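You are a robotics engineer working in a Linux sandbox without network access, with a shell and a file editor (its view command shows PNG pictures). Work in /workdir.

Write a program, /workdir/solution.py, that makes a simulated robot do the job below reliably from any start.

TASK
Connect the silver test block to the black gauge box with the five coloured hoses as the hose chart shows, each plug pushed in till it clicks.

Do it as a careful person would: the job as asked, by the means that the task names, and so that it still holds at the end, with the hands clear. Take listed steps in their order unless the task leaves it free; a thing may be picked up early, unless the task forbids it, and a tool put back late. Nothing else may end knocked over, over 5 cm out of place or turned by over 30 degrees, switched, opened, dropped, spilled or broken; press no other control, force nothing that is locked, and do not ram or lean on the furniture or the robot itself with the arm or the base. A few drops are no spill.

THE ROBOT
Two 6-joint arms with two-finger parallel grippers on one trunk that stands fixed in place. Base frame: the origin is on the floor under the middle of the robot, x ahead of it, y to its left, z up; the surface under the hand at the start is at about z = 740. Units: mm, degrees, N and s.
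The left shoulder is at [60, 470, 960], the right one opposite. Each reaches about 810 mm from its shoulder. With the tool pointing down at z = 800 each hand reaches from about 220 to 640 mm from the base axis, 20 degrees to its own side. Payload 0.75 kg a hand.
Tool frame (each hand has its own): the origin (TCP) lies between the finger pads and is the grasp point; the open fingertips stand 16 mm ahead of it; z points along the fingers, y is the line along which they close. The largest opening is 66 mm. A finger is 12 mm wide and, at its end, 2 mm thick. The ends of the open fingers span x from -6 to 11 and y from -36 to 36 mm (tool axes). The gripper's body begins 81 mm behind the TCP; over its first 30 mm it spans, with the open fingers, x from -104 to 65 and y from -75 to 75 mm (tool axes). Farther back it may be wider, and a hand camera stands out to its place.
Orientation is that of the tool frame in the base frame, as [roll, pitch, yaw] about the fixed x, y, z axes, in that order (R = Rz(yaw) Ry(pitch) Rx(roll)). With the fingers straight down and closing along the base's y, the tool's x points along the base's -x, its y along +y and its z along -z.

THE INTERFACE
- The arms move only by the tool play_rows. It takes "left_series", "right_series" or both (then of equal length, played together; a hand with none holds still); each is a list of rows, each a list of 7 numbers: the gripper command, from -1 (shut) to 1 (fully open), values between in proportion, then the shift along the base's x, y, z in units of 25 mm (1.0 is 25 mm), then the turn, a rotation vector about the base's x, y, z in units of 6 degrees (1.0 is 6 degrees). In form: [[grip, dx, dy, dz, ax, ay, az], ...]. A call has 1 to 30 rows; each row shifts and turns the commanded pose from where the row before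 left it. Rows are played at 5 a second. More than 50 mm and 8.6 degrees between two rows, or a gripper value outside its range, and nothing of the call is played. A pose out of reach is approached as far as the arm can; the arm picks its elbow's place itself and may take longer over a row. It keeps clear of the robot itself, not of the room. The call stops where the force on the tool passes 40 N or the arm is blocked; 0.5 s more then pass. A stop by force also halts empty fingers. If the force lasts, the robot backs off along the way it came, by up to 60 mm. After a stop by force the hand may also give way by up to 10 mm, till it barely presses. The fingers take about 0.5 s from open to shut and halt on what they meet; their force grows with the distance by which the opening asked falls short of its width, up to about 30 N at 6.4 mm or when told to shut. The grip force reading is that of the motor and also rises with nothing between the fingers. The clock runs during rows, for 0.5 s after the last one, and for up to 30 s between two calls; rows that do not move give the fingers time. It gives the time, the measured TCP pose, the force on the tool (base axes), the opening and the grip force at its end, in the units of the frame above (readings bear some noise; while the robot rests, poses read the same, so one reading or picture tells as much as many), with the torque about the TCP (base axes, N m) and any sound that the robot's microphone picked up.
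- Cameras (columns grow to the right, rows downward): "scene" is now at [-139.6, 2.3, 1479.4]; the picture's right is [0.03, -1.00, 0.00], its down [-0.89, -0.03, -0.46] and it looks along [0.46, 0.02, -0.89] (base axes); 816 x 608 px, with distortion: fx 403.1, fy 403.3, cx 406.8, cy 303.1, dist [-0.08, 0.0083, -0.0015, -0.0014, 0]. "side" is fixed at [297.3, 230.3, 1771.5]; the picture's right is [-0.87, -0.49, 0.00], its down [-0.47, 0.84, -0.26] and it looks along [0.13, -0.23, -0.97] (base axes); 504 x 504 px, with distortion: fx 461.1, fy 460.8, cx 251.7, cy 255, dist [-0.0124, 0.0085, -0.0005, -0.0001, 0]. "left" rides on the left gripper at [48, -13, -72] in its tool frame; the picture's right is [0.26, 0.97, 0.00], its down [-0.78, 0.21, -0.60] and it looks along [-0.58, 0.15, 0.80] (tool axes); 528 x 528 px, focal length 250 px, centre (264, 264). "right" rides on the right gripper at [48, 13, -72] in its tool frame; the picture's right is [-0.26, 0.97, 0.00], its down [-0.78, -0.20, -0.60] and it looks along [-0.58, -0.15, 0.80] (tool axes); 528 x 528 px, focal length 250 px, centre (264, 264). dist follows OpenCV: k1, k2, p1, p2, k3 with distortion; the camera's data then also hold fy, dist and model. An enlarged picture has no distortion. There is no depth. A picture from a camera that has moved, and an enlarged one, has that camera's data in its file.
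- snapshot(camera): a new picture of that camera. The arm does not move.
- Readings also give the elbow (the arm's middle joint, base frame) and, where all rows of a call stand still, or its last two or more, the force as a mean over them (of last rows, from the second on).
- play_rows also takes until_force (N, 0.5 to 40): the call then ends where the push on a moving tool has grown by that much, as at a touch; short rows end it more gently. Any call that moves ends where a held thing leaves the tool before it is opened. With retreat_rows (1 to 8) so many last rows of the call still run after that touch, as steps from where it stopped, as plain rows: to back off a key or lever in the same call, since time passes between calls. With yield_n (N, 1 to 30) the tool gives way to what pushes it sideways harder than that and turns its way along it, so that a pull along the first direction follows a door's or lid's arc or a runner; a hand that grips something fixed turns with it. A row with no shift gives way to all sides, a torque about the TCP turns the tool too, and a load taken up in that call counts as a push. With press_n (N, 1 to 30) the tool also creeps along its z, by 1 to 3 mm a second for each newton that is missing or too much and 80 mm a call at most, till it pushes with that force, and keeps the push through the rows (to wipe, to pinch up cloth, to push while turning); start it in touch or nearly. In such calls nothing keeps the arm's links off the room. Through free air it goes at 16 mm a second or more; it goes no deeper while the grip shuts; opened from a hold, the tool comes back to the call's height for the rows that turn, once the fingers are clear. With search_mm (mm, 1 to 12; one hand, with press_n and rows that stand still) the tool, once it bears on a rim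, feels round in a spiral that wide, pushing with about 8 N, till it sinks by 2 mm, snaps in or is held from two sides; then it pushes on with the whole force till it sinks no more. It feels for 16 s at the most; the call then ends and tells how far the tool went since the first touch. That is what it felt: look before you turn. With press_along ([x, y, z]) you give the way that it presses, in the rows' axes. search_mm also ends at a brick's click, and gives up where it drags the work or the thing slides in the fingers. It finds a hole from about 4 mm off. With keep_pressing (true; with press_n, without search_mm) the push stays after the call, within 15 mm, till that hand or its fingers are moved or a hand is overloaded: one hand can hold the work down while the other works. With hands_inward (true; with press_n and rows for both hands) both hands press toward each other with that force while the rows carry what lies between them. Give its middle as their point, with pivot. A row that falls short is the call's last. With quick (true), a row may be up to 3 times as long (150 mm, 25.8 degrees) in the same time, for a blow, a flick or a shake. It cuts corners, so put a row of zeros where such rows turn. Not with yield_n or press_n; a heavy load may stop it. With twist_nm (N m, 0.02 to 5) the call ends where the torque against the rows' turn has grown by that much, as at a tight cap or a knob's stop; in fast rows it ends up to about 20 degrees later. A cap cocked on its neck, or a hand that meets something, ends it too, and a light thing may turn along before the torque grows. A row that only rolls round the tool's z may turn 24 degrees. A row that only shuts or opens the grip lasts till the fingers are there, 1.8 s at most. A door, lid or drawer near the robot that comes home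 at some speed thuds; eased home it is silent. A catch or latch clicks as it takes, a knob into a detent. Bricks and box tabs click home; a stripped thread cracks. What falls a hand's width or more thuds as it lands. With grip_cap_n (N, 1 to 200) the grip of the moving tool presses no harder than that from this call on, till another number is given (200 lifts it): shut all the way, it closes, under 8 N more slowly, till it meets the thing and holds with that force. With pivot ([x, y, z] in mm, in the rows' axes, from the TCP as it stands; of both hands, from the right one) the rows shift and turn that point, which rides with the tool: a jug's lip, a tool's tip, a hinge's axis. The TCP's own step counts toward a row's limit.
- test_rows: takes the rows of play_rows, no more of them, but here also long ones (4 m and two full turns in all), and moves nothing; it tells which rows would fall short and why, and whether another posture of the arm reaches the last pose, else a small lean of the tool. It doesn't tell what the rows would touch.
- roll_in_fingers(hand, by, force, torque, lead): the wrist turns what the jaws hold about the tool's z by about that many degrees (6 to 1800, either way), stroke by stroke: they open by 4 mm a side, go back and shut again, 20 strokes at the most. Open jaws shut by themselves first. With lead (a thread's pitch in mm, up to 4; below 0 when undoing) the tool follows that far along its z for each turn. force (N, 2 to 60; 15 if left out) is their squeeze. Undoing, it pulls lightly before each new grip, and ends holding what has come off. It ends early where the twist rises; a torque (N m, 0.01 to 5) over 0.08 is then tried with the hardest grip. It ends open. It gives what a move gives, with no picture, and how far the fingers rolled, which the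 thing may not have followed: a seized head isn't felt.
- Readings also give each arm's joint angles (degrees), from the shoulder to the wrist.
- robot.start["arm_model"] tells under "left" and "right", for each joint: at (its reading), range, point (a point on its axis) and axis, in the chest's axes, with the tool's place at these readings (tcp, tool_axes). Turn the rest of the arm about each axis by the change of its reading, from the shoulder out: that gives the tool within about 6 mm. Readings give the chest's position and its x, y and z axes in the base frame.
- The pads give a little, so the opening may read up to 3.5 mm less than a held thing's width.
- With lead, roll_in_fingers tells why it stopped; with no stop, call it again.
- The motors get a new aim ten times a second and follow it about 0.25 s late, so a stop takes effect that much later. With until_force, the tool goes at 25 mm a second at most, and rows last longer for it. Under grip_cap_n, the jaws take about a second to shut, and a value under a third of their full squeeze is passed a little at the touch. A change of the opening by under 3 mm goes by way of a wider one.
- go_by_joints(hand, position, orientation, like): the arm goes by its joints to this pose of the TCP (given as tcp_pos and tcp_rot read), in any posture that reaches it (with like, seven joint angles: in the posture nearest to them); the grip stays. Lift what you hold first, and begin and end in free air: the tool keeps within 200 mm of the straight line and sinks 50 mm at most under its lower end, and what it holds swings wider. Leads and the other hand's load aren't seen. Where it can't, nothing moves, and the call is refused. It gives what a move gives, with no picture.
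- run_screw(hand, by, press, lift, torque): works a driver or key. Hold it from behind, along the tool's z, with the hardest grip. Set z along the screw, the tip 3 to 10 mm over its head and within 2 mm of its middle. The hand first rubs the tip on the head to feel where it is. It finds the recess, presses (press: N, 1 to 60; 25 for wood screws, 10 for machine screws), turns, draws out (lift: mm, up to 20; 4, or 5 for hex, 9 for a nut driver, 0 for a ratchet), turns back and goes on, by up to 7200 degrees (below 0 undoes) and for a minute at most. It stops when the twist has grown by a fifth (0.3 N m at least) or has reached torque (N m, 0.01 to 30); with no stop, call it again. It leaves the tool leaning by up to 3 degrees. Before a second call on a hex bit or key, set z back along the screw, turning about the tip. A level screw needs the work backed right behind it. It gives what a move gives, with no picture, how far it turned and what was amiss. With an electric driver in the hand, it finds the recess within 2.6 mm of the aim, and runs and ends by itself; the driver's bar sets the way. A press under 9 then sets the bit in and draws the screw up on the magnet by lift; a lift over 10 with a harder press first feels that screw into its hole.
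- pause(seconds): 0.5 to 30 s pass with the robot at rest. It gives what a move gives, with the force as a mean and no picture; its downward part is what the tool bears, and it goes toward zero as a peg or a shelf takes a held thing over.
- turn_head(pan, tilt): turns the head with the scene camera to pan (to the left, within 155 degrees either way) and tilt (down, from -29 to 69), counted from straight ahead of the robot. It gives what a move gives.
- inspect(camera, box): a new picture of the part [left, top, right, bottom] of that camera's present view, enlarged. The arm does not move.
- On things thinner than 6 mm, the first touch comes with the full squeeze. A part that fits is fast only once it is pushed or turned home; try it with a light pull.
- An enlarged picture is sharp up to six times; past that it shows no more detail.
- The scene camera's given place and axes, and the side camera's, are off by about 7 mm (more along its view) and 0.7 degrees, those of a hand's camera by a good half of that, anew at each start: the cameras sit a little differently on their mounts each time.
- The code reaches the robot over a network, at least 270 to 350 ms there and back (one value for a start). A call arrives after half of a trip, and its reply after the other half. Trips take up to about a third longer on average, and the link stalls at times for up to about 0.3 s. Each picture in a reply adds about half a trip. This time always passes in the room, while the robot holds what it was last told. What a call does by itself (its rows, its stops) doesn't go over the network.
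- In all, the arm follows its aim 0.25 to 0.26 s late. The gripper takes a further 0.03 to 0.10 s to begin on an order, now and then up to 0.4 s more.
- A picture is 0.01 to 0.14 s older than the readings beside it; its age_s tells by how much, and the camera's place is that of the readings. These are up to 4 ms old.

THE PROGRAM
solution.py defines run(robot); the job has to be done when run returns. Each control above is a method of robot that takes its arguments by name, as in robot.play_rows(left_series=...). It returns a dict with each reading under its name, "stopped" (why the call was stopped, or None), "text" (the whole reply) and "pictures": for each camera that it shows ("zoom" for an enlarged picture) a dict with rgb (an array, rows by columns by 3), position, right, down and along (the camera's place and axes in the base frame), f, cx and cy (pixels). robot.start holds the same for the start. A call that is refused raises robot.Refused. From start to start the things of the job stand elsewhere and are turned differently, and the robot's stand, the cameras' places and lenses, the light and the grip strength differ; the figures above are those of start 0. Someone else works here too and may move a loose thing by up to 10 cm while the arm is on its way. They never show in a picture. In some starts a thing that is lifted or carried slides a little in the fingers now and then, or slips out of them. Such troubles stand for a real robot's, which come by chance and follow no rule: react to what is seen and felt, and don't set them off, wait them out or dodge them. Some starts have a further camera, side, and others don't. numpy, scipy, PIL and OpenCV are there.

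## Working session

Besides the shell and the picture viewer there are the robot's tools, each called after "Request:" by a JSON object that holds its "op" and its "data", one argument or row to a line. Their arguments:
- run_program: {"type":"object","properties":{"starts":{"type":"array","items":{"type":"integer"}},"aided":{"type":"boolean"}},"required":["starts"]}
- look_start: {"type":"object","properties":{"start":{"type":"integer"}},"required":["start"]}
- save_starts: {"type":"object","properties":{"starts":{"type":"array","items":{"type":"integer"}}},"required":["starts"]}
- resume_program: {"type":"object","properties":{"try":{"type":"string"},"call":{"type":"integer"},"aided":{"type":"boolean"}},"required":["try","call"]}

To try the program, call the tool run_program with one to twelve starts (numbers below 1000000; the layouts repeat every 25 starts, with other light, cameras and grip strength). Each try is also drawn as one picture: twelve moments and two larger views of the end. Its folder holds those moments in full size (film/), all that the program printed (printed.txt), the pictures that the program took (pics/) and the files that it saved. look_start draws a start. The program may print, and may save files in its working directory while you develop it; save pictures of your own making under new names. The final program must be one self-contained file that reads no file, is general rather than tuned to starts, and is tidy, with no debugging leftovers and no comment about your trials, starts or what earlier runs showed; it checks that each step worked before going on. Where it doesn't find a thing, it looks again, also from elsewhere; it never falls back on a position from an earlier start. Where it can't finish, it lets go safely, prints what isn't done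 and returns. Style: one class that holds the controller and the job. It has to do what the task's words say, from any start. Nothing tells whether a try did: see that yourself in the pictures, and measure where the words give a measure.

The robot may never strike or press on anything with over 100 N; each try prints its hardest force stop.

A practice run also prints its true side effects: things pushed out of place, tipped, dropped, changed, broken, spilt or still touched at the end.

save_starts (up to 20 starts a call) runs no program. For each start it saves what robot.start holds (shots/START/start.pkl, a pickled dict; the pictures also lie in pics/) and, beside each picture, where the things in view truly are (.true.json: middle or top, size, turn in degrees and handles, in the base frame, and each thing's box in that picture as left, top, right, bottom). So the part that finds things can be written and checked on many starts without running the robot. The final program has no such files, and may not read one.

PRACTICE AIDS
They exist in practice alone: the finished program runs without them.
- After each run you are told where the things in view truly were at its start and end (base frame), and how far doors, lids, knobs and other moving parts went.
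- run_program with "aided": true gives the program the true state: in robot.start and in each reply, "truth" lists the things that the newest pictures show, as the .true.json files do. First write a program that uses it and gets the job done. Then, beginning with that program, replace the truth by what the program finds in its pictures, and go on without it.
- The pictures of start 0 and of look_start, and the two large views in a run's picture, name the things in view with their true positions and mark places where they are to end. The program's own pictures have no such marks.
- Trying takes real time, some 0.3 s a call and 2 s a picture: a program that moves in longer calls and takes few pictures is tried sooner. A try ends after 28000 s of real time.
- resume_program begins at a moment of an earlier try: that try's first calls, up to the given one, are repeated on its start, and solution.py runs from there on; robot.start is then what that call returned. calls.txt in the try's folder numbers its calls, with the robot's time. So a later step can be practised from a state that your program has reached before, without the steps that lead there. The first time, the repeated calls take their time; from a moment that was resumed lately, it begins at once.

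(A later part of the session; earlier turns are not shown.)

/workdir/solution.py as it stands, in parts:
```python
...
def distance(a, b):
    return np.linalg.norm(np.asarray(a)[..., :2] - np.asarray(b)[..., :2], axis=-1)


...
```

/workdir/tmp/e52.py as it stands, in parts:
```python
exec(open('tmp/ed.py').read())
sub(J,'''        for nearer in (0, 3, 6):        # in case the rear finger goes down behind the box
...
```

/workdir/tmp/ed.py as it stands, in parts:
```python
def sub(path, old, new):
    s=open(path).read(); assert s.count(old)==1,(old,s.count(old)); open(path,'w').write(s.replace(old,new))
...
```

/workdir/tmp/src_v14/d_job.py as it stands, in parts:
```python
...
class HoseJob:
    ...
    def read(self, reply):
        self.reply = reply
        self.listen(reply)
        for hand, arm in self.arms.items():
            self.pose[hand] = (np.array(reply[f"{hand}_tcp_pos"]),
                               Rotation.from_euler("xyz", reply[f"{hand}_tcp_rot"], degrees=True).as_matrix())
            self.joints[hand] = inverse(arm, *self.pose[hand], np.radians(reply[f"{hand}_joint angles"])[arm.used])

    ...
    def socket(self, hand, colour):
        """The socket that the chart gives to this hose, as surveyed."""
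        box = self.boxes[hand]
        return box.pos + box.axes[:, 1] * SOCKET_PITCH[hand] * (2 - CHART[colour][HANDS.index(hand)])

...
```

```bash
cd /workdir && sed -n 1000,1400p solution.py
```

```text
        lifted = hose.under.union(*map(self.lying_on, hose.loops))
        hose.load = {other for other in lifted if other != colour and self.open_ends(other)}
        inland = self.bench.inland[cell_of(course)]
        hose.hanging = [hand for hand, tip in zip(HANDS, (inland[:5], inland[-5:]))
                        if hand in ends and hand not in plugs and tip.min() < 6]
        hose.slipping = bool(hose.hanging) or np.sum(inland[20:-20] < 2) > 10
        if len(ends) == 2 and length_of(course) < HOSE_LENGTH - 40 and "left" in plugs:
            hose.pinned = self.under_box(colour, course)
        return hose

    def find_hoses(self):
        """The hoses that are not connected yet; for those that are not all in view, it looks again from above."""
        hoses = {colour: self.find_hose(colour) for colour in COLOURS if self.open_ends(colour)}
        unclear = [colour for colour, hose in hoses.items()
                   if not hose or hose.slipping or len(hose.plugs) < len(self.open_ends(colour))]
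        if unclear:
            self.look_behind_stand()
            hoses.update({colour: self.find_hose(colour) or hoses[colour] for colour in unclear})
        return {colour: hose for colour, hose in hoses.items() if hose}

    # ------------------------------------------------------------ picking up

    def posture(self, hand, colour):
        """Pitch and roll of the tool at a socket: as upright as reach allows, with the wrist well bent."""
        inward = self.boxes[hand].axes[:, 0]
        plug = self.socket(hand, colour) + self.offset[hand] - 15 * inward

        def cost(lean):
            fingers = tool_axes(yaw_of(inward), *lean)[:, 2]
            reach = plug - (WRIST + 10) * fingers - self.arms[hand].points[1]
            span = np.linalg.norm(reach)
            forearm = turn(unit(np.cross(UP, reach)) * np.arccos(min(span / ARM, 1))) @ unit(reach)
            bend = np.degrees(np.arccos(forearm @ fingers))
            return (((lean[0] - PITCH) / 6) ** 2 + (lean[1] / 18) ** 2 + (max(0, span - 530) / 12) ** 2
                    + (max(0, 30 - bend) / 3) ** 2)

        return min(lattice(np.arange(PITCH, 33, 2), range(-42, 43, 2)), key=cost)

    def collides(self, points, latched):
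        """Whether any of these surveyed places is in a box, in one of these plugs or in some other thing."""
        height = points[:, 2] - BENCH
        margin = 2 + 0.1 * height
        for hand, box in self.boxes.items():
            depth, width, _ = ((points - box.pos) @ box.axes).T
            if np.any((depth > -margin) & (depth < BOX_SIZE[hand][0] + margin)
                      & (abs(width) < BOX_SIZE[hand][1] / 2 + margin) & (height < 70)):
                return True
        return np.any(self.bench.things[cell_of(points)] & (height < 35)) or any(
            np.all(abs((points - self.socket(hand, colour)) @ self.boxes[hand].axes) < [42, 11, 12], 1).any()
            for colour, hand in latched)

    def grasps(self, hand, place, direction, pitch, latched):
        """Shift, axes and opening of the clear grasps of a surveyed plug or hose, the most upright first."""
        pitch = pitch + np.clip(np.degrees(np.arcsin(direction[2])), -45, 10)
        for twist, lean in lattice([0, -10, 10], [0, 8, 14, 20, 26, 32, -8, -14, -19, -24, -30]):
            axes = tool_axes(yaw_of(direction) + twist, pitch, lean * np.sign(direction[1]))
            if wrist_span(self.arms[hand], place + self.offset[hand] - axes @ IN_HAND, axes) > LONGEST_SPAN - 5:
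                continue
            for opening in (GRASP_OPENING, NARROW_OPENING)[int(abs(lean) > 15):]:
                points = place + (hand_points(opening) - IN_HAND) @ axes.T
                lift = UP * max(0, BENCH - points[:, 2].min())
                if not self.collides(points + lift, latched):
                    yield lift - axes @ IN_HAND, axes, opening
                    break

    def grasp_pose(self, hand, place, seen, direction, pitch):
        """The first clear grasp in reach of what the survey has at place and the hand has seen; or None."""
        for shift, axes, opening in self.grasps(hand, place, direction, pitch, self.latched):
            if self.in_reach(hand, seen + shift, axes):
                return SimpleNamespace(pos=seen + shift, axes=axes, opening=opening)
        return None

    def grip_pitch(self, hand, colour, plug):
        """The pitch to grip a surveyed plug at: that for its socket, or less for want of reach or room; or None."""
        way = heading(plug.yaw)[:, 0]
        return next((pitch for pitch in (self.posture(hand, colour)[0], 18, 2, -14)
                     if self.grasp_pose(hand, plug.pos, plug.pos + self.offset[hand], way, pitch)), None)

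    def hover(self, places):
        """Takes hands, with their fingers apart, above surveyed places given with a yaw and a pitch."""
        self.opening.update(dict.fromkeys(places, GRASP_OPENING))
        above = {hand: (np.maximum(pos + self.offset[hand] - 15 * heading(yaw)[:, 0], [260, -np.inf, LYING_Z + 75]),
                        tool_axes(yaw, pitch)) for hand, (pos, yaw, pitch) in places.items()}
        return self.move({hand: (pos + 60 * UP, axes) for hand, (pos, axes) in above.items()}, above)

    def look_down(self, hand, place, reach):
        """A view of the bench round a place, and the corner and colours of its top view."""
        pos, axes = self.pose[hand]
        view = self.look(hand, (place + lattice([-reach, reach], [-reach, reach], [0]) - pos) @ axes)
        pos, axes = self.pose[hand]
        corner = np.round(place[:2]) - 120
        return view, corner, top_view([self.hide_fingers(view, hand)], place[2], corner, (240, 240), axes, pos)

    def spot_plug(self, hand, colour, plug):
        """Measures a surveyed plug from the hand above it; False if it is not seen or the fingers find no way in."""
        guess, way = plug.pos + self.offset[hand], heading(plug.yaw)[:, 0]
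        view, corner, tones = self.look_down(hand, guess, 55)
        blobs = [blob for blob in find_plugs(likeness(tones, colour), corner) if distance(blob.pos, guess) < 55]
        for blob in blobs[:2]:
            ways = list(heading([blob.yaw, blob.yaw + 180])[..., 0])
            ways = sorted(ways + [way] * int(abs(ways[0] @ way) < 0.98), key=lambda other: -other @ way)
            plug.seen = self.measure_plug(hand, colour, view, np.r_[blob.pos[:2], guess[2]], ways, 28)
            if plug.seen.quality > 0.45:
                return self.find_entry(hand, colour, plug, tones, blob.pos[:2] - corner)
        return False

    def find_entry(self, hand, colour, plug, tones, cell):
        """Chooses how far ahead of the plug the fingers go down, to sweep other hoses back from it."""
        beside, aheads = lattice(range(-12, 9, 2), np.r_[-19:-7, 8:20]), np.arange(0, 49, 12)
        cells = (beside + aheads[:, None, None] * [1, 0]) @ heading(yaw_of(plug.seen.axes[:, 0]))[:2, :2].T + cell
        covers = {other: (read_map(thin_parts(likeness(tones, other), 12), cells) > 0.5) @ (20 - abs(beside[:, 1]))
                  for other in COLOURS if other != colour}
        # A connected hose that the fingers took along would drag the boxes.
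        plug.tied = [other for other in covers if len(self.open_ends(other)) < 2 and covers[other][:2].max() > 40]
        tied = sum((covers[other] for other in plug.tied), 0 * aheads)
        crowding = sum(covers.values())
        plug.crowded = crowding[0] > 40 or bool(plug.tied)
        count = 5 if plug.tied else 3 if plug.crowded else 1
        count = next((i for i in range(1, count) if not self.plug_grasp(hand, plug, aheads[i])), count)
        best = np.argmin((crowding + aheads + 0.5 * np.r_[tied[1:], 0])[:count])
        plug.entry = aheads[best]
        stiff = any(distance(plug.pos, self.socket(end, other)) < 130 for other, end in self.latched if other in plug.tied)
        if stiff and tied[2] > 150 and self.setbacks[colour] < 2:
            # Near its socket a hose cannot be swept far aside, so the plug is better fetched from under it.
            self.misses[colour, hand] = 2
            return False
        return tied[best] < 150

    def measure_plug(self, hand, colour, view, guess, ways, depth=8):
        """Fits a lying plug that is near guess and points one of these ways, most likely the first."""
        (pos, axes), fits = self.pose[hand], []
        for turns, tilts in ((range(-10, 11, 5), (-6, 0, 6)), (range(-30, 31, 10), (-30, -18, 18, 28, 38, 48))):
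            fits += [seek_plug(view, colour, (guess - pos) @ axes, axes.T @ pointing(way), 8, turns, tilts, depth)
                     for way in ways]
            found = max(fits, key=lambda found: found.quality + 0.03 * ways[0] @ axes @ found.axes[:, 0])
            if found.quality > 0.5:
                break
        return SimpleNamespace(pos=pos + axes @ found.pos, axes=axes @ found.axes, quality=found.quality)

    def plug_grasp(self, hand, plug, ahead=0.0):
        way = plug.seen.axes[:, 0]
        return self.grasp_pose(hand, plug.pos + ahead * way, plug.seen.pos + ahead * way, way, plug.pitch)

    def look_again(self, hand, colour, plug):
        """Measures a lying plug anew, and returns how far it is from where it was seen last."""
        last = plug.seen
        view = self.look_down(hand, last.pos, 26)[0]
        plug.seen = self.measure_plug(hand, colour, view, last.pos, [last.axes[:, 0]])
        return plug.seen.pos - last.pos

    def approach(self, colour, plugs):
        """Brings the fingers just above the plugs, and gets other hoses out of their way; returns who failed."""
        goals = {hand: self.plug_grasp(hand, plug, plug.entry) for hand, plug in plugs.items()}
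        if not all(goals.values()):
            return [hand for hand in plugs if not goals[hand]]
        self.move({hand: (goal.pos - 22 * goal.axes[:, 2], goal.axes) for hand, goal in goals.items()}, step=12)
        for hand, goal in goals.items():
            correction = self.look_again(hand, colour, plugs[hand])
            if plugs[hand].seen.quality < 0.42:
                return [hand]
            if plugs[hand].crowded:
                # The fingers go down close to the plug and then spread, or they would trap the other hose.
                self.opening[hand] = WEDGE_OPENING
                for height in (15, 7, 0):
                    self.glide(hand, goal.pos + correction - height * goal.axes[:, 2])
                self.grip([hand], goal.opening + 10)
        return []

    def close_in(self, colour, plugs):
        """Brings the open fingers round the plugs' hexagons; returns the hands that failed."""
        hands, off = list(plugs), {}
        lead = {hand: np.zeros(3) for hand in hands}        # against another hose that holds a finger back
        for allowance in (0, 3, 5):
            goals = {hand: self.plug_grasp(hand, plugs[hand]) for hand in hands}
            if not all(goals.values()):
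                return [hand for hand in hands if not goals[hand]]
            for hand, goal in goals.items():
                goal.pos += CROWDED_RISE * plugs[hand].crowded * UP
                self.opening[hand] = goal.opening
            self.move({hand: (goal.pos + lead[hand], goal.axes) for hand, goal in goals.items()}, step=6)
            if self.reply["stopped"]:
                return hands
            for hand, goal in goals.items():
                correction = self.look_again(hand, colour, plugs[hand])
                pos, axes = self.pose[hand]
                blocked = pos[2] - goal.pos[2]
                if plugs[hand].seen.quality < 0.42 or blocked > 8:
                    return [hand]
                lead[hand] += plugs[hand].crowded * np.clip(goal.pos - pos, -8, 8) * [1, 1, 0]
                off[hand] = abs((goal.pos + correction + UP * np.clip(blocked, 0, allowance) - pos) @ axes)
            hands = [hand for hand in hands if np.any(off[hand] > [3, 3, 2.5])]
            if not hands:
                break
        return [hand for hand in hands if np.any(off[hand] > [8, 6, 5])]

    def check_hold(self, hand, colour, view):
        """Measures where the plug sits in the fingers, and tells whether it can be plugged in so."""
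        gap, last = self.reply[f"{hand}_finger_gap"], self.held[hand]
        last.deep = last.firm = False
        if not 12 < gap < 17.5:
            return False
        plug = fit_plug(view, colour, last.pos, last.axes)
        if plug.quality < max(0.6, last.quality - 0.05):
            sought = seek_plug(view, colour, IN_HAND + [0, 0, 2], tool_axes(0, PITCH).T, 9, [0], range(-44, 21, 4))
            plug = max(plug, sought, key=lambda found: found.quality)
        if plug.quality > 0.45:
            plug.deep = plug.pos[2] < FINGER_TIP + 1.5
            plug.firm = plug.deep and 14 < self.pitch_in_hand(plug) < 42
            self.held[hand] = plug
        return self.held[hand].firm

    def has_caught(self, hand, view, colours):
        """Whether a hose of one of these colours lies on the held plug or across its pin."""
        plug = self.held[hand]
        pixels = project(view, plug.pos + lattice(range(0, 31, 2), range(-8, 9, 2), [4]) @ plug.axes.T)[None]
        tones = sample(view.tones * self.hide_fingers(view, hand).clear[..., None], pixels)
        return any(np.mean(likeness(tones, colour) > 0.5) > 0.08 for colour in colours)

    @staticmethod
    def pitch_in_hand(plug):
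        return np.degrees(np.arcsin(plug.axes[2, 0]))

    def spot_plugs(self, colour, plugs):
        """Takes the hands above the plugs, turned like them; returns the hands that do not see theirs."""
        askew = list(plugs)
        for _ in range(2):
            self.hover({hand: (plugs[hand].pos, plugs[hand].yaw, plugs[hand].pitch) for hand in askew})
            unseen = [hand for hand in askew if not self.spot_plug(hand, colour, plugs[hand])]
            if unseen:
                return unseen
            yaws = {hand: yaw_of(plugs[hand].seen.axes[:, 0]) for hand in askew}
            askew = [hand for hand in askew if np.cos(np.radians(yaws[hand] - plugs[hand].yaw)) < 0.8]
            if not askew:
                break
            for hand in askew:
                plugs[hand].yaw = yaws[hand]
        return askew

    def lift(self, colour, plugs, height, singly):
        """Grips and lifts the plugs; returns the hands whose hold is poor, and puts down theirs singly or all."""
        self.relax(plugs)
        self.grip(plugs, 0)
        low, high, leaning = {}, {}, {}
        for hand, plug in plugs.items():
            # A leaning hand first draws its plug to where it could be gripped upright.
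            (pos, axes), way = self.pose[hand], plug.seen.axes[:, 0]
            side = np.cross(UP, way)
            leaning[hand] = axes[:, 2] @ side
            low[hand] = pos - 115 * leaning[hand] * side - 5 * way + 5 * UP, axes
            high[hand] = low[hand][0] + (height - 5) * (UP - way / 4), axes
            self.held[hand] = SimpleNamespace(pos=IN_HAND, axes=tool_axes(0, plug.pitch).T, quality=1)
        self.move(low, high, step=12)
        failed = []
        for hand, plug in plugs.items():
            view = self.look(hand, IN_HAND + lattice([-26, 26], [-12, 12], [-8, 10]))
            self.check_hold(hand, colour, view)
            # A plug that is only tilted is taken along all the same, to be gripped anew in the open.
            if (not self.held[hand].deep or self.has_caught(hand, view, plug.tied)
                    or (abs(leaning[hand]) > 0.1 and self.held[hand].pos[2] > FINGER_TIP - 0.7)):
                failed.append(hand)
        given_up = failed if singly or not failed else list(plugs)
        self.let_go([hand for hand in given_up if self.reply[f"{hand}_finger_gap"] < 3])
        loaded = {hand: low[hand] for hand in given_up if hand in self.held}
        if loaded:
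            self.move(loaded, step=15)
            self.let_go(list(loaded))
        return failed

    def pick(self, colour, plugs, height=45.0, singly=False):
        """Takes up these plugs, one with each hand, and unless singly either all or none; False if none."""
        for hand, plug in plugs.items():
            plug.pitch = self.grip_pitch(hand, colour, plug) or PITCH
        failed = self.spot_plugs(colour, plugs) or self.approach(colour, plugs) or self.close_in(colour, plugs)
        if failed:
            self.let_go(list(plugs))
        else:
            failed = self.lift(colour, plugs, height, singly)
        self.misses.update((colour, hand) for hand in failed)
        for hand in self.held:
            self.misses[colour, hand] = 0
        return bool(self.held)

    def let_go(self, hands, back=0.0):
        """Opens the fingers and draws them off, also back from the pin's side."""
        if not hands:
            return
        self.grip(hands, GRASP_OPENING)
        for hand in hands:
            self.held.pop(hand, None)
        self.move({hand: (self.pose[hand][0] + self.pose[hand][1] @ [back, 0, -55], self.pose[hand][1])
                   for hand in hands}, step=15)

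    # ------------------------------------------------------------ making room

    def room_for_plug(self, hands, colour, spots, yaws):
        """Scores spots by how far a plug would lie from other hoses and from danger, within reach of these hands."""
        bench = self.bench
        own, usable = ndimage.binary_dilation(bench.maps[colour] > 0.4, disc(4)), bench.safe & bench.roomy
        room = (np.minimum(ndimage.distance_transform_edt(usable & (bench.bare | own)), 40)
                + 4 * np.minimum(ndimage.distance_transform_edt(usable), 25))
        axes = tool_axes(yaws, PITCH)
        ways = unit(axes[..., 2] * [1, 1, 0])
        score = np.min([room[cell_of(spots + k * ways)] for k in (-20, 0, 20, 35)], 0)
        for hand in hands:
            score -= 0.5 * np.maximum(0, wrist_span(self.arms[hand], spots, axes) - (LONGEST_SPAN - 45))
        return score

    def clear_spot(self, hand, colour, stub=0.0, far_end=None, loops=(), across=False):
        """Place and yaw at which a hand lets go so that the plug, stub from its fingers, lies free on its side."""
        other, now = OTHER[hand], self.pose[hand][0] - self.offset[hand]
        taker = other if across else hand
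        x, y, outward = lattice(range(280, 521, 10), range(-20, 360, 10), range(80, -101, -30)).T
        spots, yaws = np.c_[x, SIDE[taker] * y, np.full(len(x), LYING_Z)], SIDE[taker] * outward
        places = spots - stub * heading(yaws)[..., 0]
        score = self.room_for_plug((hand, taker), colour, spots, yaws) + np.minimum(0.1 * outward, 0.4 * outward)
        score -= 0.05 * distance(spots, [340, 200 * SIDE[taker]]) + np.maximum(0, 270 - places[:, 0])
        if other in self.held or (colour, other) in self.latched:
            anchor = self.pose[other][0] if other in self.held else self.socket(other, colour)
            score -= 3 * np.maximum(0, distance(places, anchor) + stub - (HOSE_LENGTH - 60))
        elif far_end is not None:
            # The stiff hose sweeps the bench as it turns, and pushes its other plug on, which must stay on the bench.
            beyond = far_end + np.outer(range(200), unit(far_end - now[:2]))
            leeway = np.cumprod(ndimage.binary_erosion(self.bench.safe, disc(12))[cell_of(beyond)]).sum()
            score -= 2 * np.maximum(0, distance(now, far_end) - max(10, leeway - 20) - distance(places, far_end))
            turns = (yaws - yaw_of(-self.pose[hand][1][:, 0]) + 180) % 360 - 180
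            score -= 0.6 * np.maximum(0, abs(turns) - 30) + 0.1 * abs(distance(places, now) - 70)
        for loop in loops:
            # Fingers that stand within a connected hose would pull it out of its socket beyond its reach.
            if self.within(loop, now):
                span = sum(distance(places, self.socket(end, loop)) for end in HANDS)
                score -= 3 * np.maximum(0, span - HOSE_LENGTH)
        return places[score.argmax()], yaws[score.argmax()]

    def lay_down(self, hand, place, yaw):
        """Puts down the plug or hose that the hand holds, at a surveyed place."""
        if self.reply[f"{hand}_finger_gap"] > 1.5:
            pitch = np.clip(self.pitch_in_hand(self.held[hand]), -10, 30) if hand in self.held else HOSE_PITCH
            start, spot, axes = self.pose[hand][0], place + self.offset[hand] * [1, 1, 0], tool_axes(yaw, pitch)
            height = np.clip(0.5 * distance(spot, start), 45, 90)
            lifted = start + 0.3 * height * unit((spot - start) * [1, 1, 0]) + UP * max(0, spot[2] + height - start[2])
            if self.move({hand: (lifted, self.pose[hand][1])}, {hand: (spot + height * UP, axes)}, step=20):
                self.move({hand: (spot + 14 * UP, axes)}, step=15)
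            else:
                self.move({hand: (np.r_[self.pose[hand][0][:2], CARRY_Z], self.pose[hand][1])}, step=15)
        self.let_go([hand])

    def crossings(self, hoses, colour, other):
        """Where one hose crosses another, from left to right, without those that undo each other."""
        course, beside, maps, found = hoses[colour].course[12:-12], hoses[other].course, self.bench.maps, []
        sides = side_of(beside, course)
        apart = np.flatnonzero(abs(sides) > 2)
        for i, j in zip(apart, apart[1:]):
            if sides[i] * sides[j] < 0 and cdist(course[i:j + 1], beside[12:-12]).min() < 4:
                cells = cell_of(course[i:j + 1])
                on_top = maps[colour][cells].sum() > maps[other][cells].sum()
                if found and found[-1].on_top == on_top:
                    found.pop()
                else:
                    found.append(SimpleNamespace(pos=course[(i + j) // 2], on_top=on_top, side=np.sign(sides[j])))
        return found

    def twisted_ends(self, hoses):
        """For loose hoses that are wound round each other: the ends on top, each with the spot that unwinds it."""
        for colour, other in permutations([colour for colour in hoses if len(self.open_ends(colour)) == 2], 2):
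            for hand, plug in hoses[colour].plugs.items():
                crossings = self.crossings(hoses, colour, other)[::SIDE[hand]]
                if len(crossings) < 2 or not crossings[0].on_top or not self.graspable(hand, plug, self.latched):
                    continue
                pivot = crossings[1].pos
                stub, yaws = distance(plug.pos, pivot), yaw_of(plug.pos[:2] - pivot) + np.arange(-60, 61, 2)
                spots = np.r_[pivot, LYING_Z] + 0.97 * stub * heading(yaws)[..., 0]
                across = SIDE[hand] * crossings[0].side * side_of(hoses[other].course, spots[:, :2])
                score = (self.room_for_plug([hand], colour, spots, yaws) - 0.2 * distance(spots, plug.pos)
                         - 4 * np.maximum(0, 32 - across) - np.maximum(0, 250 - spots[:, 0]))
                best = score.argmax()
                if score[best] > 50:
                    yield SimpleNamespace(colour=colour, hand=hand, plug=plug, spot=spots[best], yaw=yaws[best],
                                          score=score[best] - 0.1 * stub)

    def untwist(self, hoses):
        """Takes half a turn out of two hoses, since one would drag the other along; False if none need it."""
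        end = max(self.twisted_ends(hoses), key=lambda end: end.score, default=None)
        if end and self.pick(end.colour, {end.hand: end.plug}, height=30):
            self.lay_down(end.hand, end.spot, end.yaw)
        return bool(end)

    def room_on_hose(self, maps, colour):
        """How far each cell of this hose is from the other colours; zero off the hose."""
        others = np.max([maps[other] for other in COLOURS if other != colour], 0) > 0.5
        others = cv2.morphologyEx(others.astype(np.uint8), cv2.MORPH_OPEN, disc(1)) > 0
        return np.minimum(ndimage.distance_transform_edt(~others), 22) * (thin_parts(maps[colour]) > 0.5)

    def spot_hose(self, hand, colour, guess, direction):
        """Place and direction of a free part of the hose near guess, from a hand above it; or None."""
        _, corner, tones = self.look_down(hand, guess, 45)
        room = self.room_on_hose({other: likeness(tones, other) for other in COLOURS}, colour)
        cells = np.argwhere(room > 0)
        if len(cells) < 50:
            return None
        best = cells[np.argmax(room[tuple(cells.T)] - 0.4 * distance(cells + corner, guess))]
        near = cells[distance(cells, best) < 12]
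```

```bash
cd /workdir && sed -n 1400,1760p solution.py
```

```text
        near = cells[distance(cells, best) < 12]
        along = np.r_[np.linalg.svd(near - near.mean(0), full_matrices=False)[2][0], 0]
        return np.r_[near.mean(0) + corner, guess[2]], along * np.sign(along @ direction)

    def take_hose(self, hand, colour, place, direction):
        """Grips the hose near this surveyed place; False if the fingers did not get it alone."""
        self.hover({hand: (place, yaw_of(direction), HOSE_PITCH)})
        seen = place + self.offset[hand], direction
        for height in (30, 7):
            seen = self.spot_hose(hand, colour, *seen)
            goal = seen and self.grasp_pose(hand, place, *seen, HOSE_PITCH)
            if not goal:
                return False
            self.opening[hand] = NARROW_OPENING
            self.move({hand: (goal.pos + height * UP, goal.axes)}, step=12)
        for opening in (12, 0):
            self.touch(hand, -UP, 25)
            self.relax([hand])
            self.grip([hand], opening)
        return 2 < self.reply[f"{hand}_finger_gap"] < 9

    def haul_in(self, hand, stub):
        """Lifts a held hose's end that hangs over the edge onto the bench, and lays it down trailing."""
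        (pos, axes), length = self.pose[hand], min(stub + 60, 220)
        middle = np.mean([box.pos - 100 * box.axes[:, 0] for box in self.boxes.values()], 0)
        top = pos + 0.75 * length * (unit((middle - pos) * [1, 1, 0]) + UP)
        self.move({hand: (top, axes)}, step=15)
        self.lay_down(hand, np.array([top[0], top[1] - 0.6 * length * SIDE[hand], LYING_Z]), 90 * SIDE[hand])

    def fetch(self, hand, colour, hose):
        """Draws a plug that cannot be gripped into the open by its hose; False if no part of it is free."""
        course = hose.course if hand == "left" else hose.course[::-1]
        unseen = 0 if hand in hose.plugs else max(0, HOSE_LENGTH + 25 * len(self.open_ends(colour)) - length_of(course))
        room = self.room_on_hose(self.bench.maps, colour)[cell_of(course)]
        stubs = np.r_[0, np.cumsum(distance(course[1:], course[:-1]))] + unseen
        usable = [i for i in range(5, len(course) - 5, 4) if stubs[i] > 45 and room[i] > 8 and course[i][0] > 205]
        wanted = 45 + 35 * (self.fumbles[colour, hand] % 4)
        usable.sort(key=lambda i: abs(stubs[i] - wanted) - 8 * room[i] + 5 * max(0, 245 - course[i][0]))
        for i in usable[:16]:
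            place, direction = np.r_[course[i], HOSE_Z], np.r_[unit(course[i - 5] - course[i + 5]), 0]
            if self.grasp_pose(hand, place, place + self.offset[hand], direction, HOSE_PITCH):
                if self.take_hose(hand, colour, place, direction):
                    if hand in hose.hanging:
                        self.haul_in(hand, stubs[i])
                    else:
                        self.lay_down(hand, *self.clear_spot(hand, colour, min(stubs[i], 300), course[-1], hose.loops))
                    self.misses[colour, hand] = 0
                else:
                    self.let_go([hand])
                    self.fumbles[colour, hand] += 1
                    self.misses[colour, hand] = 1
                return True
        return False

    def take_dial(self, hand, dial, edge, tipping):
        """Grips a dial from before and behind, to tip it round an edge; False if the fingers missed it."""
        arm, box = self.arms[hand], self.boxes["right"]
        leans = sorted(lattice(range(10, 46, 5), range(15, 41, 5)), key=lambda lean: np.hypot(1.5 * lean[0], lean[1]))
        for twist, pitch in leans:
            axes = tool_axes(yaw_of(box.axes[:, 0]) - SIDE[hand] * (90 - twist), pitch)
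            if all(wrist_span(arm, edge + rot @ (dial - edge), rot @ axes) < LONGEST_SPAN - 12
                   for rot in (np.eye(3), tipping)):
                break
        corner = axes @ [7.0, 0, FINGER_TIP]
        self.opening[hand] = FULL_OPENING
        self.move({hand: (dial - corner - 80 * axes[:, 2] + 50 * UP, axes)})
        for back, height in ((30, 20), (8, 10)):
            self.move({hand: (dial - corner - back * axes[:, 2] + height * UP, axes)}, step=12)
            view = self.look_down(hand, dial, 45)[0]
            pos, now = self.pose[hand]
            found = find_dial(view, (dial - pos) @ now, now.T)
            if found is None:
                return False
            dial = pos + now @ found
        for nearer in (2, 5, 8):
            self.opening[hand] = 60
            self.move(*({hand: (dial - corner + box.axes @ [-nearer, 0, height], axes)} for height in (5, -15)), step=6)
            self.relax([hand])
            self.grip([hand], 0)
            if self.reply[f"{hand}_finger_gap"] < 50:
                return self.reply[f"{hand}_finger_gap"] > 44
            # The rear finger went down behind the box.
            self.grip([hand], 60)
            self.move({hand: (self.pose[hand][0] + 30 * UP, axes)}, step=12)
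        return False

    def draw_out(self, colour, hose):
        """Draws the hose out by its left plug while the right hand tips the gauge box off it."""
        box, free = self.boxes["right"], False
        if not self.pick(colour, {"left": hose.plugs["left"]}, height=15):
            return
        dial, lever, axis, angle, pull = DIAL, DIAL[0], -box.axes[:, 1], 28, ([-20, 200, 60], [-60, 380, 150])
        if hose.pinned.get("left", 0) < 8:
            # The hose runs under the front edge, so the box goes backward, by a dial clear of the chart.
            dial, lever, axis = DIAL - [0, SOCKET_PITCH["right"], 0], DIAL[0] - BOX_SIZE["right"][0], -axis
            angle, pull = 15, ([-160, -45, 50], [-180, 190, 70])
        dial = box.pos + self.offset["right"] + box.axes @ dial
        to_edge = -box.axes @ [lever, 0, SOCKET_Z + DIAL[2] - BENCH]
        if self.take_dial("right", dial, dial + to_edge, turn(axis * np.radians(angle))):
            (pos, upright), radius = self.pose["right"], 10 * UP - to_edge
            arc = SimpleNamespace(pivot=pos - radius, radius=radius, axis=axis, upright=upright, force=3.0)
            if self.swing("right", arc, angle):
                pos, axes = self.pose["left"]
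                free = self.move(*({"left": (pos + shift, axes)} for shift in pull), step=15)
            if self.reply["right_finger_gap"] > 40:
                self.swing("right", arc, 0)
        self.relax(["right"])
        self.grip(["right"], 60)
        self.park(["right"])
        across = free and self.pose["left"][0][1] > 450
        if across:
            self.move({"left": (np.array([340, 600, BENCH + 300]), tool_axes(45, PITCH))},
                      {"left": (np.array([300, 250, BENCH + 230]), tool_axes(0, PITCH))})
        if free:
            self.lay_down("left", *self.clear_spot("left", colour, across=across))
        else:
            self.let_go(["left"])

    # ------------------------------------------------------------ plugging in

    def facing(self, hand, socket, true_axes, gap, aside=0.0):
        """The pose, as read, that holds the pin gap before the socket and aside of the line of sight."""
        plug, inward = self.held[hand], self.boxes[hand].axes[:, 0]
        true_axes = turn_onto(true_axes @ plug.axes[:, 0], inward) @ true_axes
        tip = plug.pos + PIN_TIP * plug.axes[:, 0] + [0, aside, 0]
        return socket - gap * inward - true_axes @ tip, true_axes @ self.skew[hand].T

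    def sight_line(self, hand):
        """How far aside of the pin a socket has to be for the camera to see it between the fingers."""
        eye = self.camera[hand].pos[1]
        return np.sign(eye) * np.clip(21 - 2.1 * abs(eye), -18, 0)

    def carry(self, colour, hose):
        """Takes the held plugs before their sockets; False if the hose caught on something."""
        ready = {}
        for hand in self.held:
            socket = self.socket(hand, colour) + self.offset[hand]
            axes = tool_axes(yaw_of(self.boxes[hand].axes[:, 0]), *self.posture(hand, colour))
            pos, axes = self.facing(hand, socket, axes, 60, self.sight_line(hand))
            ready[hand] = np.r_[pos[:2], CARRY_Z], axes
        now, then = [(hand, *self.pose[hand]) for hand in ready], [(hand, *ready[hand]) for hand in ready]
        if len(ready) == 2 and not hose.load:
            # High and near the robot, other loops slide off it; laid down going forward, it pushes none away.
            stages = [{hand: (np.r_[max(pos[0] - 30, 260), pos[1], BENCH + 140], axes) for hand, pos, axes in now},
                      {hand: (np.r_[np.clip(pos[0], 260, 300), pos[1], BENCH + 280], axes) for hand, pos, axes in now},
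                      {hand: (np.r_[max(pos[0] - 150, 270), pos[1], BENCH + 230], axes) for hand, pos, axes in then}]
            if any(self.within(loop, plug.pos + plug.entry * heading(plug.yaw)[:, 0])
                   for loop in hose.loops for plug in hose.plugs.values()):
                del stages[1]       # a loop that a hand has reached through cannot slide off, so the hose stays slack
        else:
            stages = [{hand: (np.r_[(pos * 3 + ready[hand][0])[:2] / 4, BENCH + 130], axes) for hand, pos, axes in now},
                      {hand: (pos + [-40, 0, 55], axes) for hand, pos, axes in then}]
        if self.move(*stages, ready, step=25):
            return True
        lost = [hand for hand in ready if self.reply[f"{hand}_finger_gap"] < 3]
        self.let_go(lost)
        return bool(lost) and (not self.held or self.carry(colour, hose))

    def find_socket(self, hand, colour, guess, spread, reach):
        """Measures plug and socket in one picture, and from the socket the tool's true axes."""
        pos, axes = self.pose[hand]
        box, plug = self.boxes[hand], self.held[hand]
        near = (guess - pos) @ axes @ self.skew[hand]
        view = self.look(hand, np.vstack([plug.pos + lattice([-16, 22], [-9, 9], [-9, 9]),
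                                          near + (11 + reach / 2) * lattice([0], [-1, 1], [-1, 1])]))
        if not self.check_hold(hand, colour, view):
            return None
        plug = self.held[hand]
        self.hide_fingers(view, hand)
        for length, radius in ((13.0, 8.7), (PIN_TIP, 3.2)):
            rims = [heading(0, range(0, 360, 30)) @ [x, 0, radius] for x in (0, length)]
            hide(view, np.vstack(rims) @ plug.axes.T + plug.pos)
        pos, axes = self.pose[hand]
        true_axes = axes @ self.skew[hand]
        found = fit(view, socket_outline, likeness(view.tones, "brass"), (guess - pos) @ true_axes,
                    true_axes.T @ box.axes, [spread] * 3 + [min(spread / 2, 4)] * 3, reach)
        if found.quality < 0.3 or found.shown < 0.25:
            return None
        true_axes = box.axes @ found.axes.T
        self.skew[hand] = axes.T @ true_axes
        return pos + true_axes @ found.pos

    def true_axes(self, hand):
        return self.pose[hand][1] @ self.skew[hand]

    def mouth(self, hand, socket):
        """Where the tool is when the pin is at the mouth of the socket."""
        plug = self.held[hand]
        return socket - self.true_axes(hand) @ (plug.pos + PIN_TIP * plug.axes[:, 0])

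    def line_up(self, hand, colour, farther):
        """Brings the pin just before its socket, taken to be farther off than it looks; returns its place."""
        guess, inward = self.socket(hand, colour) + self.offset[hand], self.boxes[hand].axes[:, 0]
        socket = None
        for aside in (0, 10, -10):
            self.move(*({hand: self.facing(hand, guess, self.true_axes(hand), gap, self.sight_line(hand) + aside)}
                        for gap in (52, 38)), step=10)
            socket = self.find_socket(hand, colour, guess, 10, 16)
            if socket is not None or not self.held[hand].firm:
                break
        if socket is None:
            return None
        self.offset[hand] = self.offset[hand] + socket - guess
        self.move({hand: self.facing(hand, socket, self.true_axes(hand), 22, 0.6 * self.sight_line(hand))}, step=4)
        socket = self.find_socket(hand, colour, socket, 3, 4)
        if socket is None:
            return None
        self.move({hand: self.facing(hand, socket, self.true_axes(hand), 14)}, step=4)
        self.glide(hand, self.mouth(hand, socket) - 10 * inward)
        closer = self.find_socket(hand, colour, socket, 1.2, 0)
        if not self.held[hand].firm:
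            return None
        socket = socket if closer is None else closer
        sight = socket - self.pose[hand][0] - self.true_axes(hand) @ self.camera[hand].pos
        socket = socket + farther * sight / (sight @ inward)
        for gap in (7, 4.5, 2.5, 1):
            self.glide(hand, self.mouth(hand, socket) - gap * inward)
        return socket

    def astray(self, hand, socket):
        """Depth of the pin, and how far it is to the left of and above the socket's axis."""
        return (self.pose[hand][0] - self.mouth(hand, socket)) @ self.boxes[hand].axes

    def slide_in(self, hand, socket):
        """Slides the pin in as far as the catch with a few newtons; returns the depth at which it first stuck."""
        inward, clicks = self.boxes[hand].axes[:, 0], self.clicks
        force, short, stuck = 0.0, 0.0, SEAT
        for _ in range(14):
            depth = self.astray(hand, socket)[0]
            change = self.joint_step(hand, (2 - 0.9 * short) * inward)
            force += 0.8 * short
            aim = self.aim[hand] + change if short else self.step_aim(hand, change)[0]
            if not self.pull_joints({hand: aim + self.load(hand, 0.8 * short * inward)}):
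                break
            short = np.clip(2 + depth - self.astray(hand, socket)[0], 0.01, 2)
            stuck = min(stuck, depth) if short > 1.5 else stuck
            if self.clicks > clicks or force > 6 or self.astray(hand, socket)[0] > SEAT + 2 - 1.75 * short:
                break
        return stuck

    def press_home(self, hand, socket):
        """Raises the push step by step till the catch clicks."""
        inward, clicks, start = self.boxes[hand].axes[:, 0], self.clicks, self.astray(hand, socket)[0]
        for _ in range(8):
            change = self.joint_step(hand, 0.4 * inward) + self.load(hand, 2 * inward)
            moving = self.pull_joints({hand: self.aim[hand] + change})
            if self.clicks > clicks or not moving or self.astray(hand, socket)[0] > start + 6:
                break

    def plug_in(self, hand, colour):
        """Latches the held plug in its socket and lets go of it; False if that did not work."""
        farther = 0.0
        for _ in range(3):
            clicks = self.clicks
            socket = self.line_up(hand, colour, farther)
            if socket is not None:
                stuck = self.slide_in(hand, socket)
                seated = self.astray(hand, socket)[0] > SEAT - 3
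                if not seated:
                    farther += np.clip(stuck, -4, 2)
                elif self.clicks == clicks:
                    self.press_home(hand, socket)
                self.relax([hand])
                if self.clicks > clicks:
                    self.latched.add((colour, hand))
                    self.let_go([hand], back=8)
                    return True
            self.move({hand: (self.pose[hand][0] - 25 * self.boxes[hand].axes[:, 0], self.pose[hand][1])}, step=6)
            if not self.held[hand].firm:
                break
        return False

    # ------------------------------------------------------------ the whole job

    def graspable(self, hand, plug, latched):
        return any(self.grasps(hand, plug.pos, heading(plug.yaw)[:, 0], PITCH, latched))

    def next_hose(self, hoses):
        """The first hose of the order in which the hoses get least in each other's way."""
        outwards = -np.array([self.boxes[hand].axes[:2, 0] for hand in HANDS])
        costs = {}
        for first, hose in hoses.items():
            sockets = np.array([self.socket(hand, first)[:2] for hand in HANDS])
            loop = np.vstack([sockets + 15 * outwards, hose_loop(sockets + 38 * outwards, outwards)])
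            doubt = 10 + 0.07 * cdist(loop, sockets).min(1)
            for later, other in hoses.items():
                gaps = [np.maximum(distance(loop, plug.pos) - 16, 0) for plug in other.plugs.values()]
                blocked = sum(self.graspable(hand, plug, self.latched) and not self.graspable(
                    hand, plug, self.latched | {(first, end) for end in HANDS}) for hand, plug in other.plugs.items())
                costs[first, later] = (
                    sum(10 * np.exp(-0.5 * (gap / doubt) ** 2).max() for gap in gaps) + 20 * blocked
                    + sum(5 * (later in plug.near) for plug in hose.plugs.values()) + 9 * (later in hose.load)
                    + 12 * other.slipping + 3 * self.setbacks[first]
                    + (cdist(loop, other.course).min() < 10) * (0.3 + 0.6 * len(other.under - set(hoses)))
                    + 0.003 * (other.course[:, 0].mean() - hose.course[:, 0].mean()))
        order = min(permutations(hoses), key=lambda order: sum(
            costs[first, later] for i, first in enumerate(order) for later in order[i + 1:]))
        return order[0]

    def serve(self, colour, hose):
        """Connects a hose, or first frees it or brings an end of it to where its plug can be gripped."""
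        if hose.pinned:
            self.draw_out(colour, hose)
            return
        for hand in self.open_ends(colour):
            plug = hose.plugs.get(hand)
            free = plug and self.misses[colour, hand] < (2 if plug.near else 3) and self.grip_pitch(hand, colour, plug)
            if not free and self.fetch(hand, colour, hose):
                return
        if hose.plugs and self.pick(colour, hose.plugs, singly=hose.slipping) and self.carry(colour, hose):
            for hand in list(self.held):
                self.plug_in(hand, colour)
        for hand in list(self.held):
            self.lay_down(hand, *self.clear_spot(hand, colour))

    def connect_all(self):
        """Surveys the bench and serves one hose, over and over, till a survey shows all plugs in their sockets."""
        self.calibrate()
        untwistings = 0
        for rounds_left in range(ROUNDS, -1, -1):
            self.park()
            if not self.survey():
                print("The test block or the gauge box is not to be found.")
                return
            if rounds_left == ROUNDS:
                self.sight_sockets()
            hoses = self.find_hoses() if rounds_left else {}
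            hoses = {colour: hose for colour, hose in hoses.items() if not hose.pinned or self.setbacks[colour] < 4}
            if not hoses:
                return
            pinned = [colour for colour in hoses if hoses[colour].pinned]
            if not pinned and untwistings < UNTWISTINGS and self.untwist(hoses):
                untwistings += 1
                continue
            colour = pinned[0] if pinned else self.next_hose(hoses)
            before = len(self.latched)
            self.serve(colour, hoses[colour])
            self.setbacks[colour] += 0.5 * (len(self.latched) == before)

    def run(self):
        try:
            self.connect_all()
        except self.robot.Refused as refusal:
            print(f"The robot refused a move: {refusal}")
            self.let_go([hand for hand in HANDS if self.opening[hand] == 0])
            self.park()
        missing = [f"{colour} hose at the {BOX_NAME[hand]}" for colour in COLOURS for hand in self.open_ends(colour)]
        print("Not connected: " + ", ".join(missing) if missing else "All five hoses are connected.")


def run(robot):
    HoseJob(robot).run()
```

```bash
cd /workdir && grep -n "stiff = any" -A6 src/d_job.py && python3 - <<'E'
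exec(open('tmp/ed.py').read())
sub(J,'''        stiff = any(distance(plug.pos, self.socket(end, other)) < 130 for other, end in self.latched if other in plug.tied)
''','''        stiff = any(distance(plug.pos, self.socket(end, other)) < 130
                    for other, end in self.latched if other in plug.tied)
''')
E
./build.sh final; python3 tmp/lint.py; awk 'length>120{print FILENAME": "FNR": "length}' solution.py; python3 -c "import ast;ast.parse(open('solution.py').read())"; cp solution.py tmp/final_v14.py
```

```text
494:        stiff = any(distance(plug.pos, self.socket(end, other)) < 130 for other, end in self.latched if other in plug.tied)
495-        if stiff and tied[2] > 150 and self.setbacks[colour] < 2:
496-            # Near its socket a hose cannot be swept far aside, so the plug is better fetched from under it.
497-            self.misses[colour, hand] = 2
498-            note("STIFF", hand, plug.tied, tied)  #dbg
499-            return False
500-        if plug.crowded: note("CROWDED", hand, plug.entry, crowding, plug.tied, tied, count)  #dbg
1752 solution.py
unread attrs set()
```

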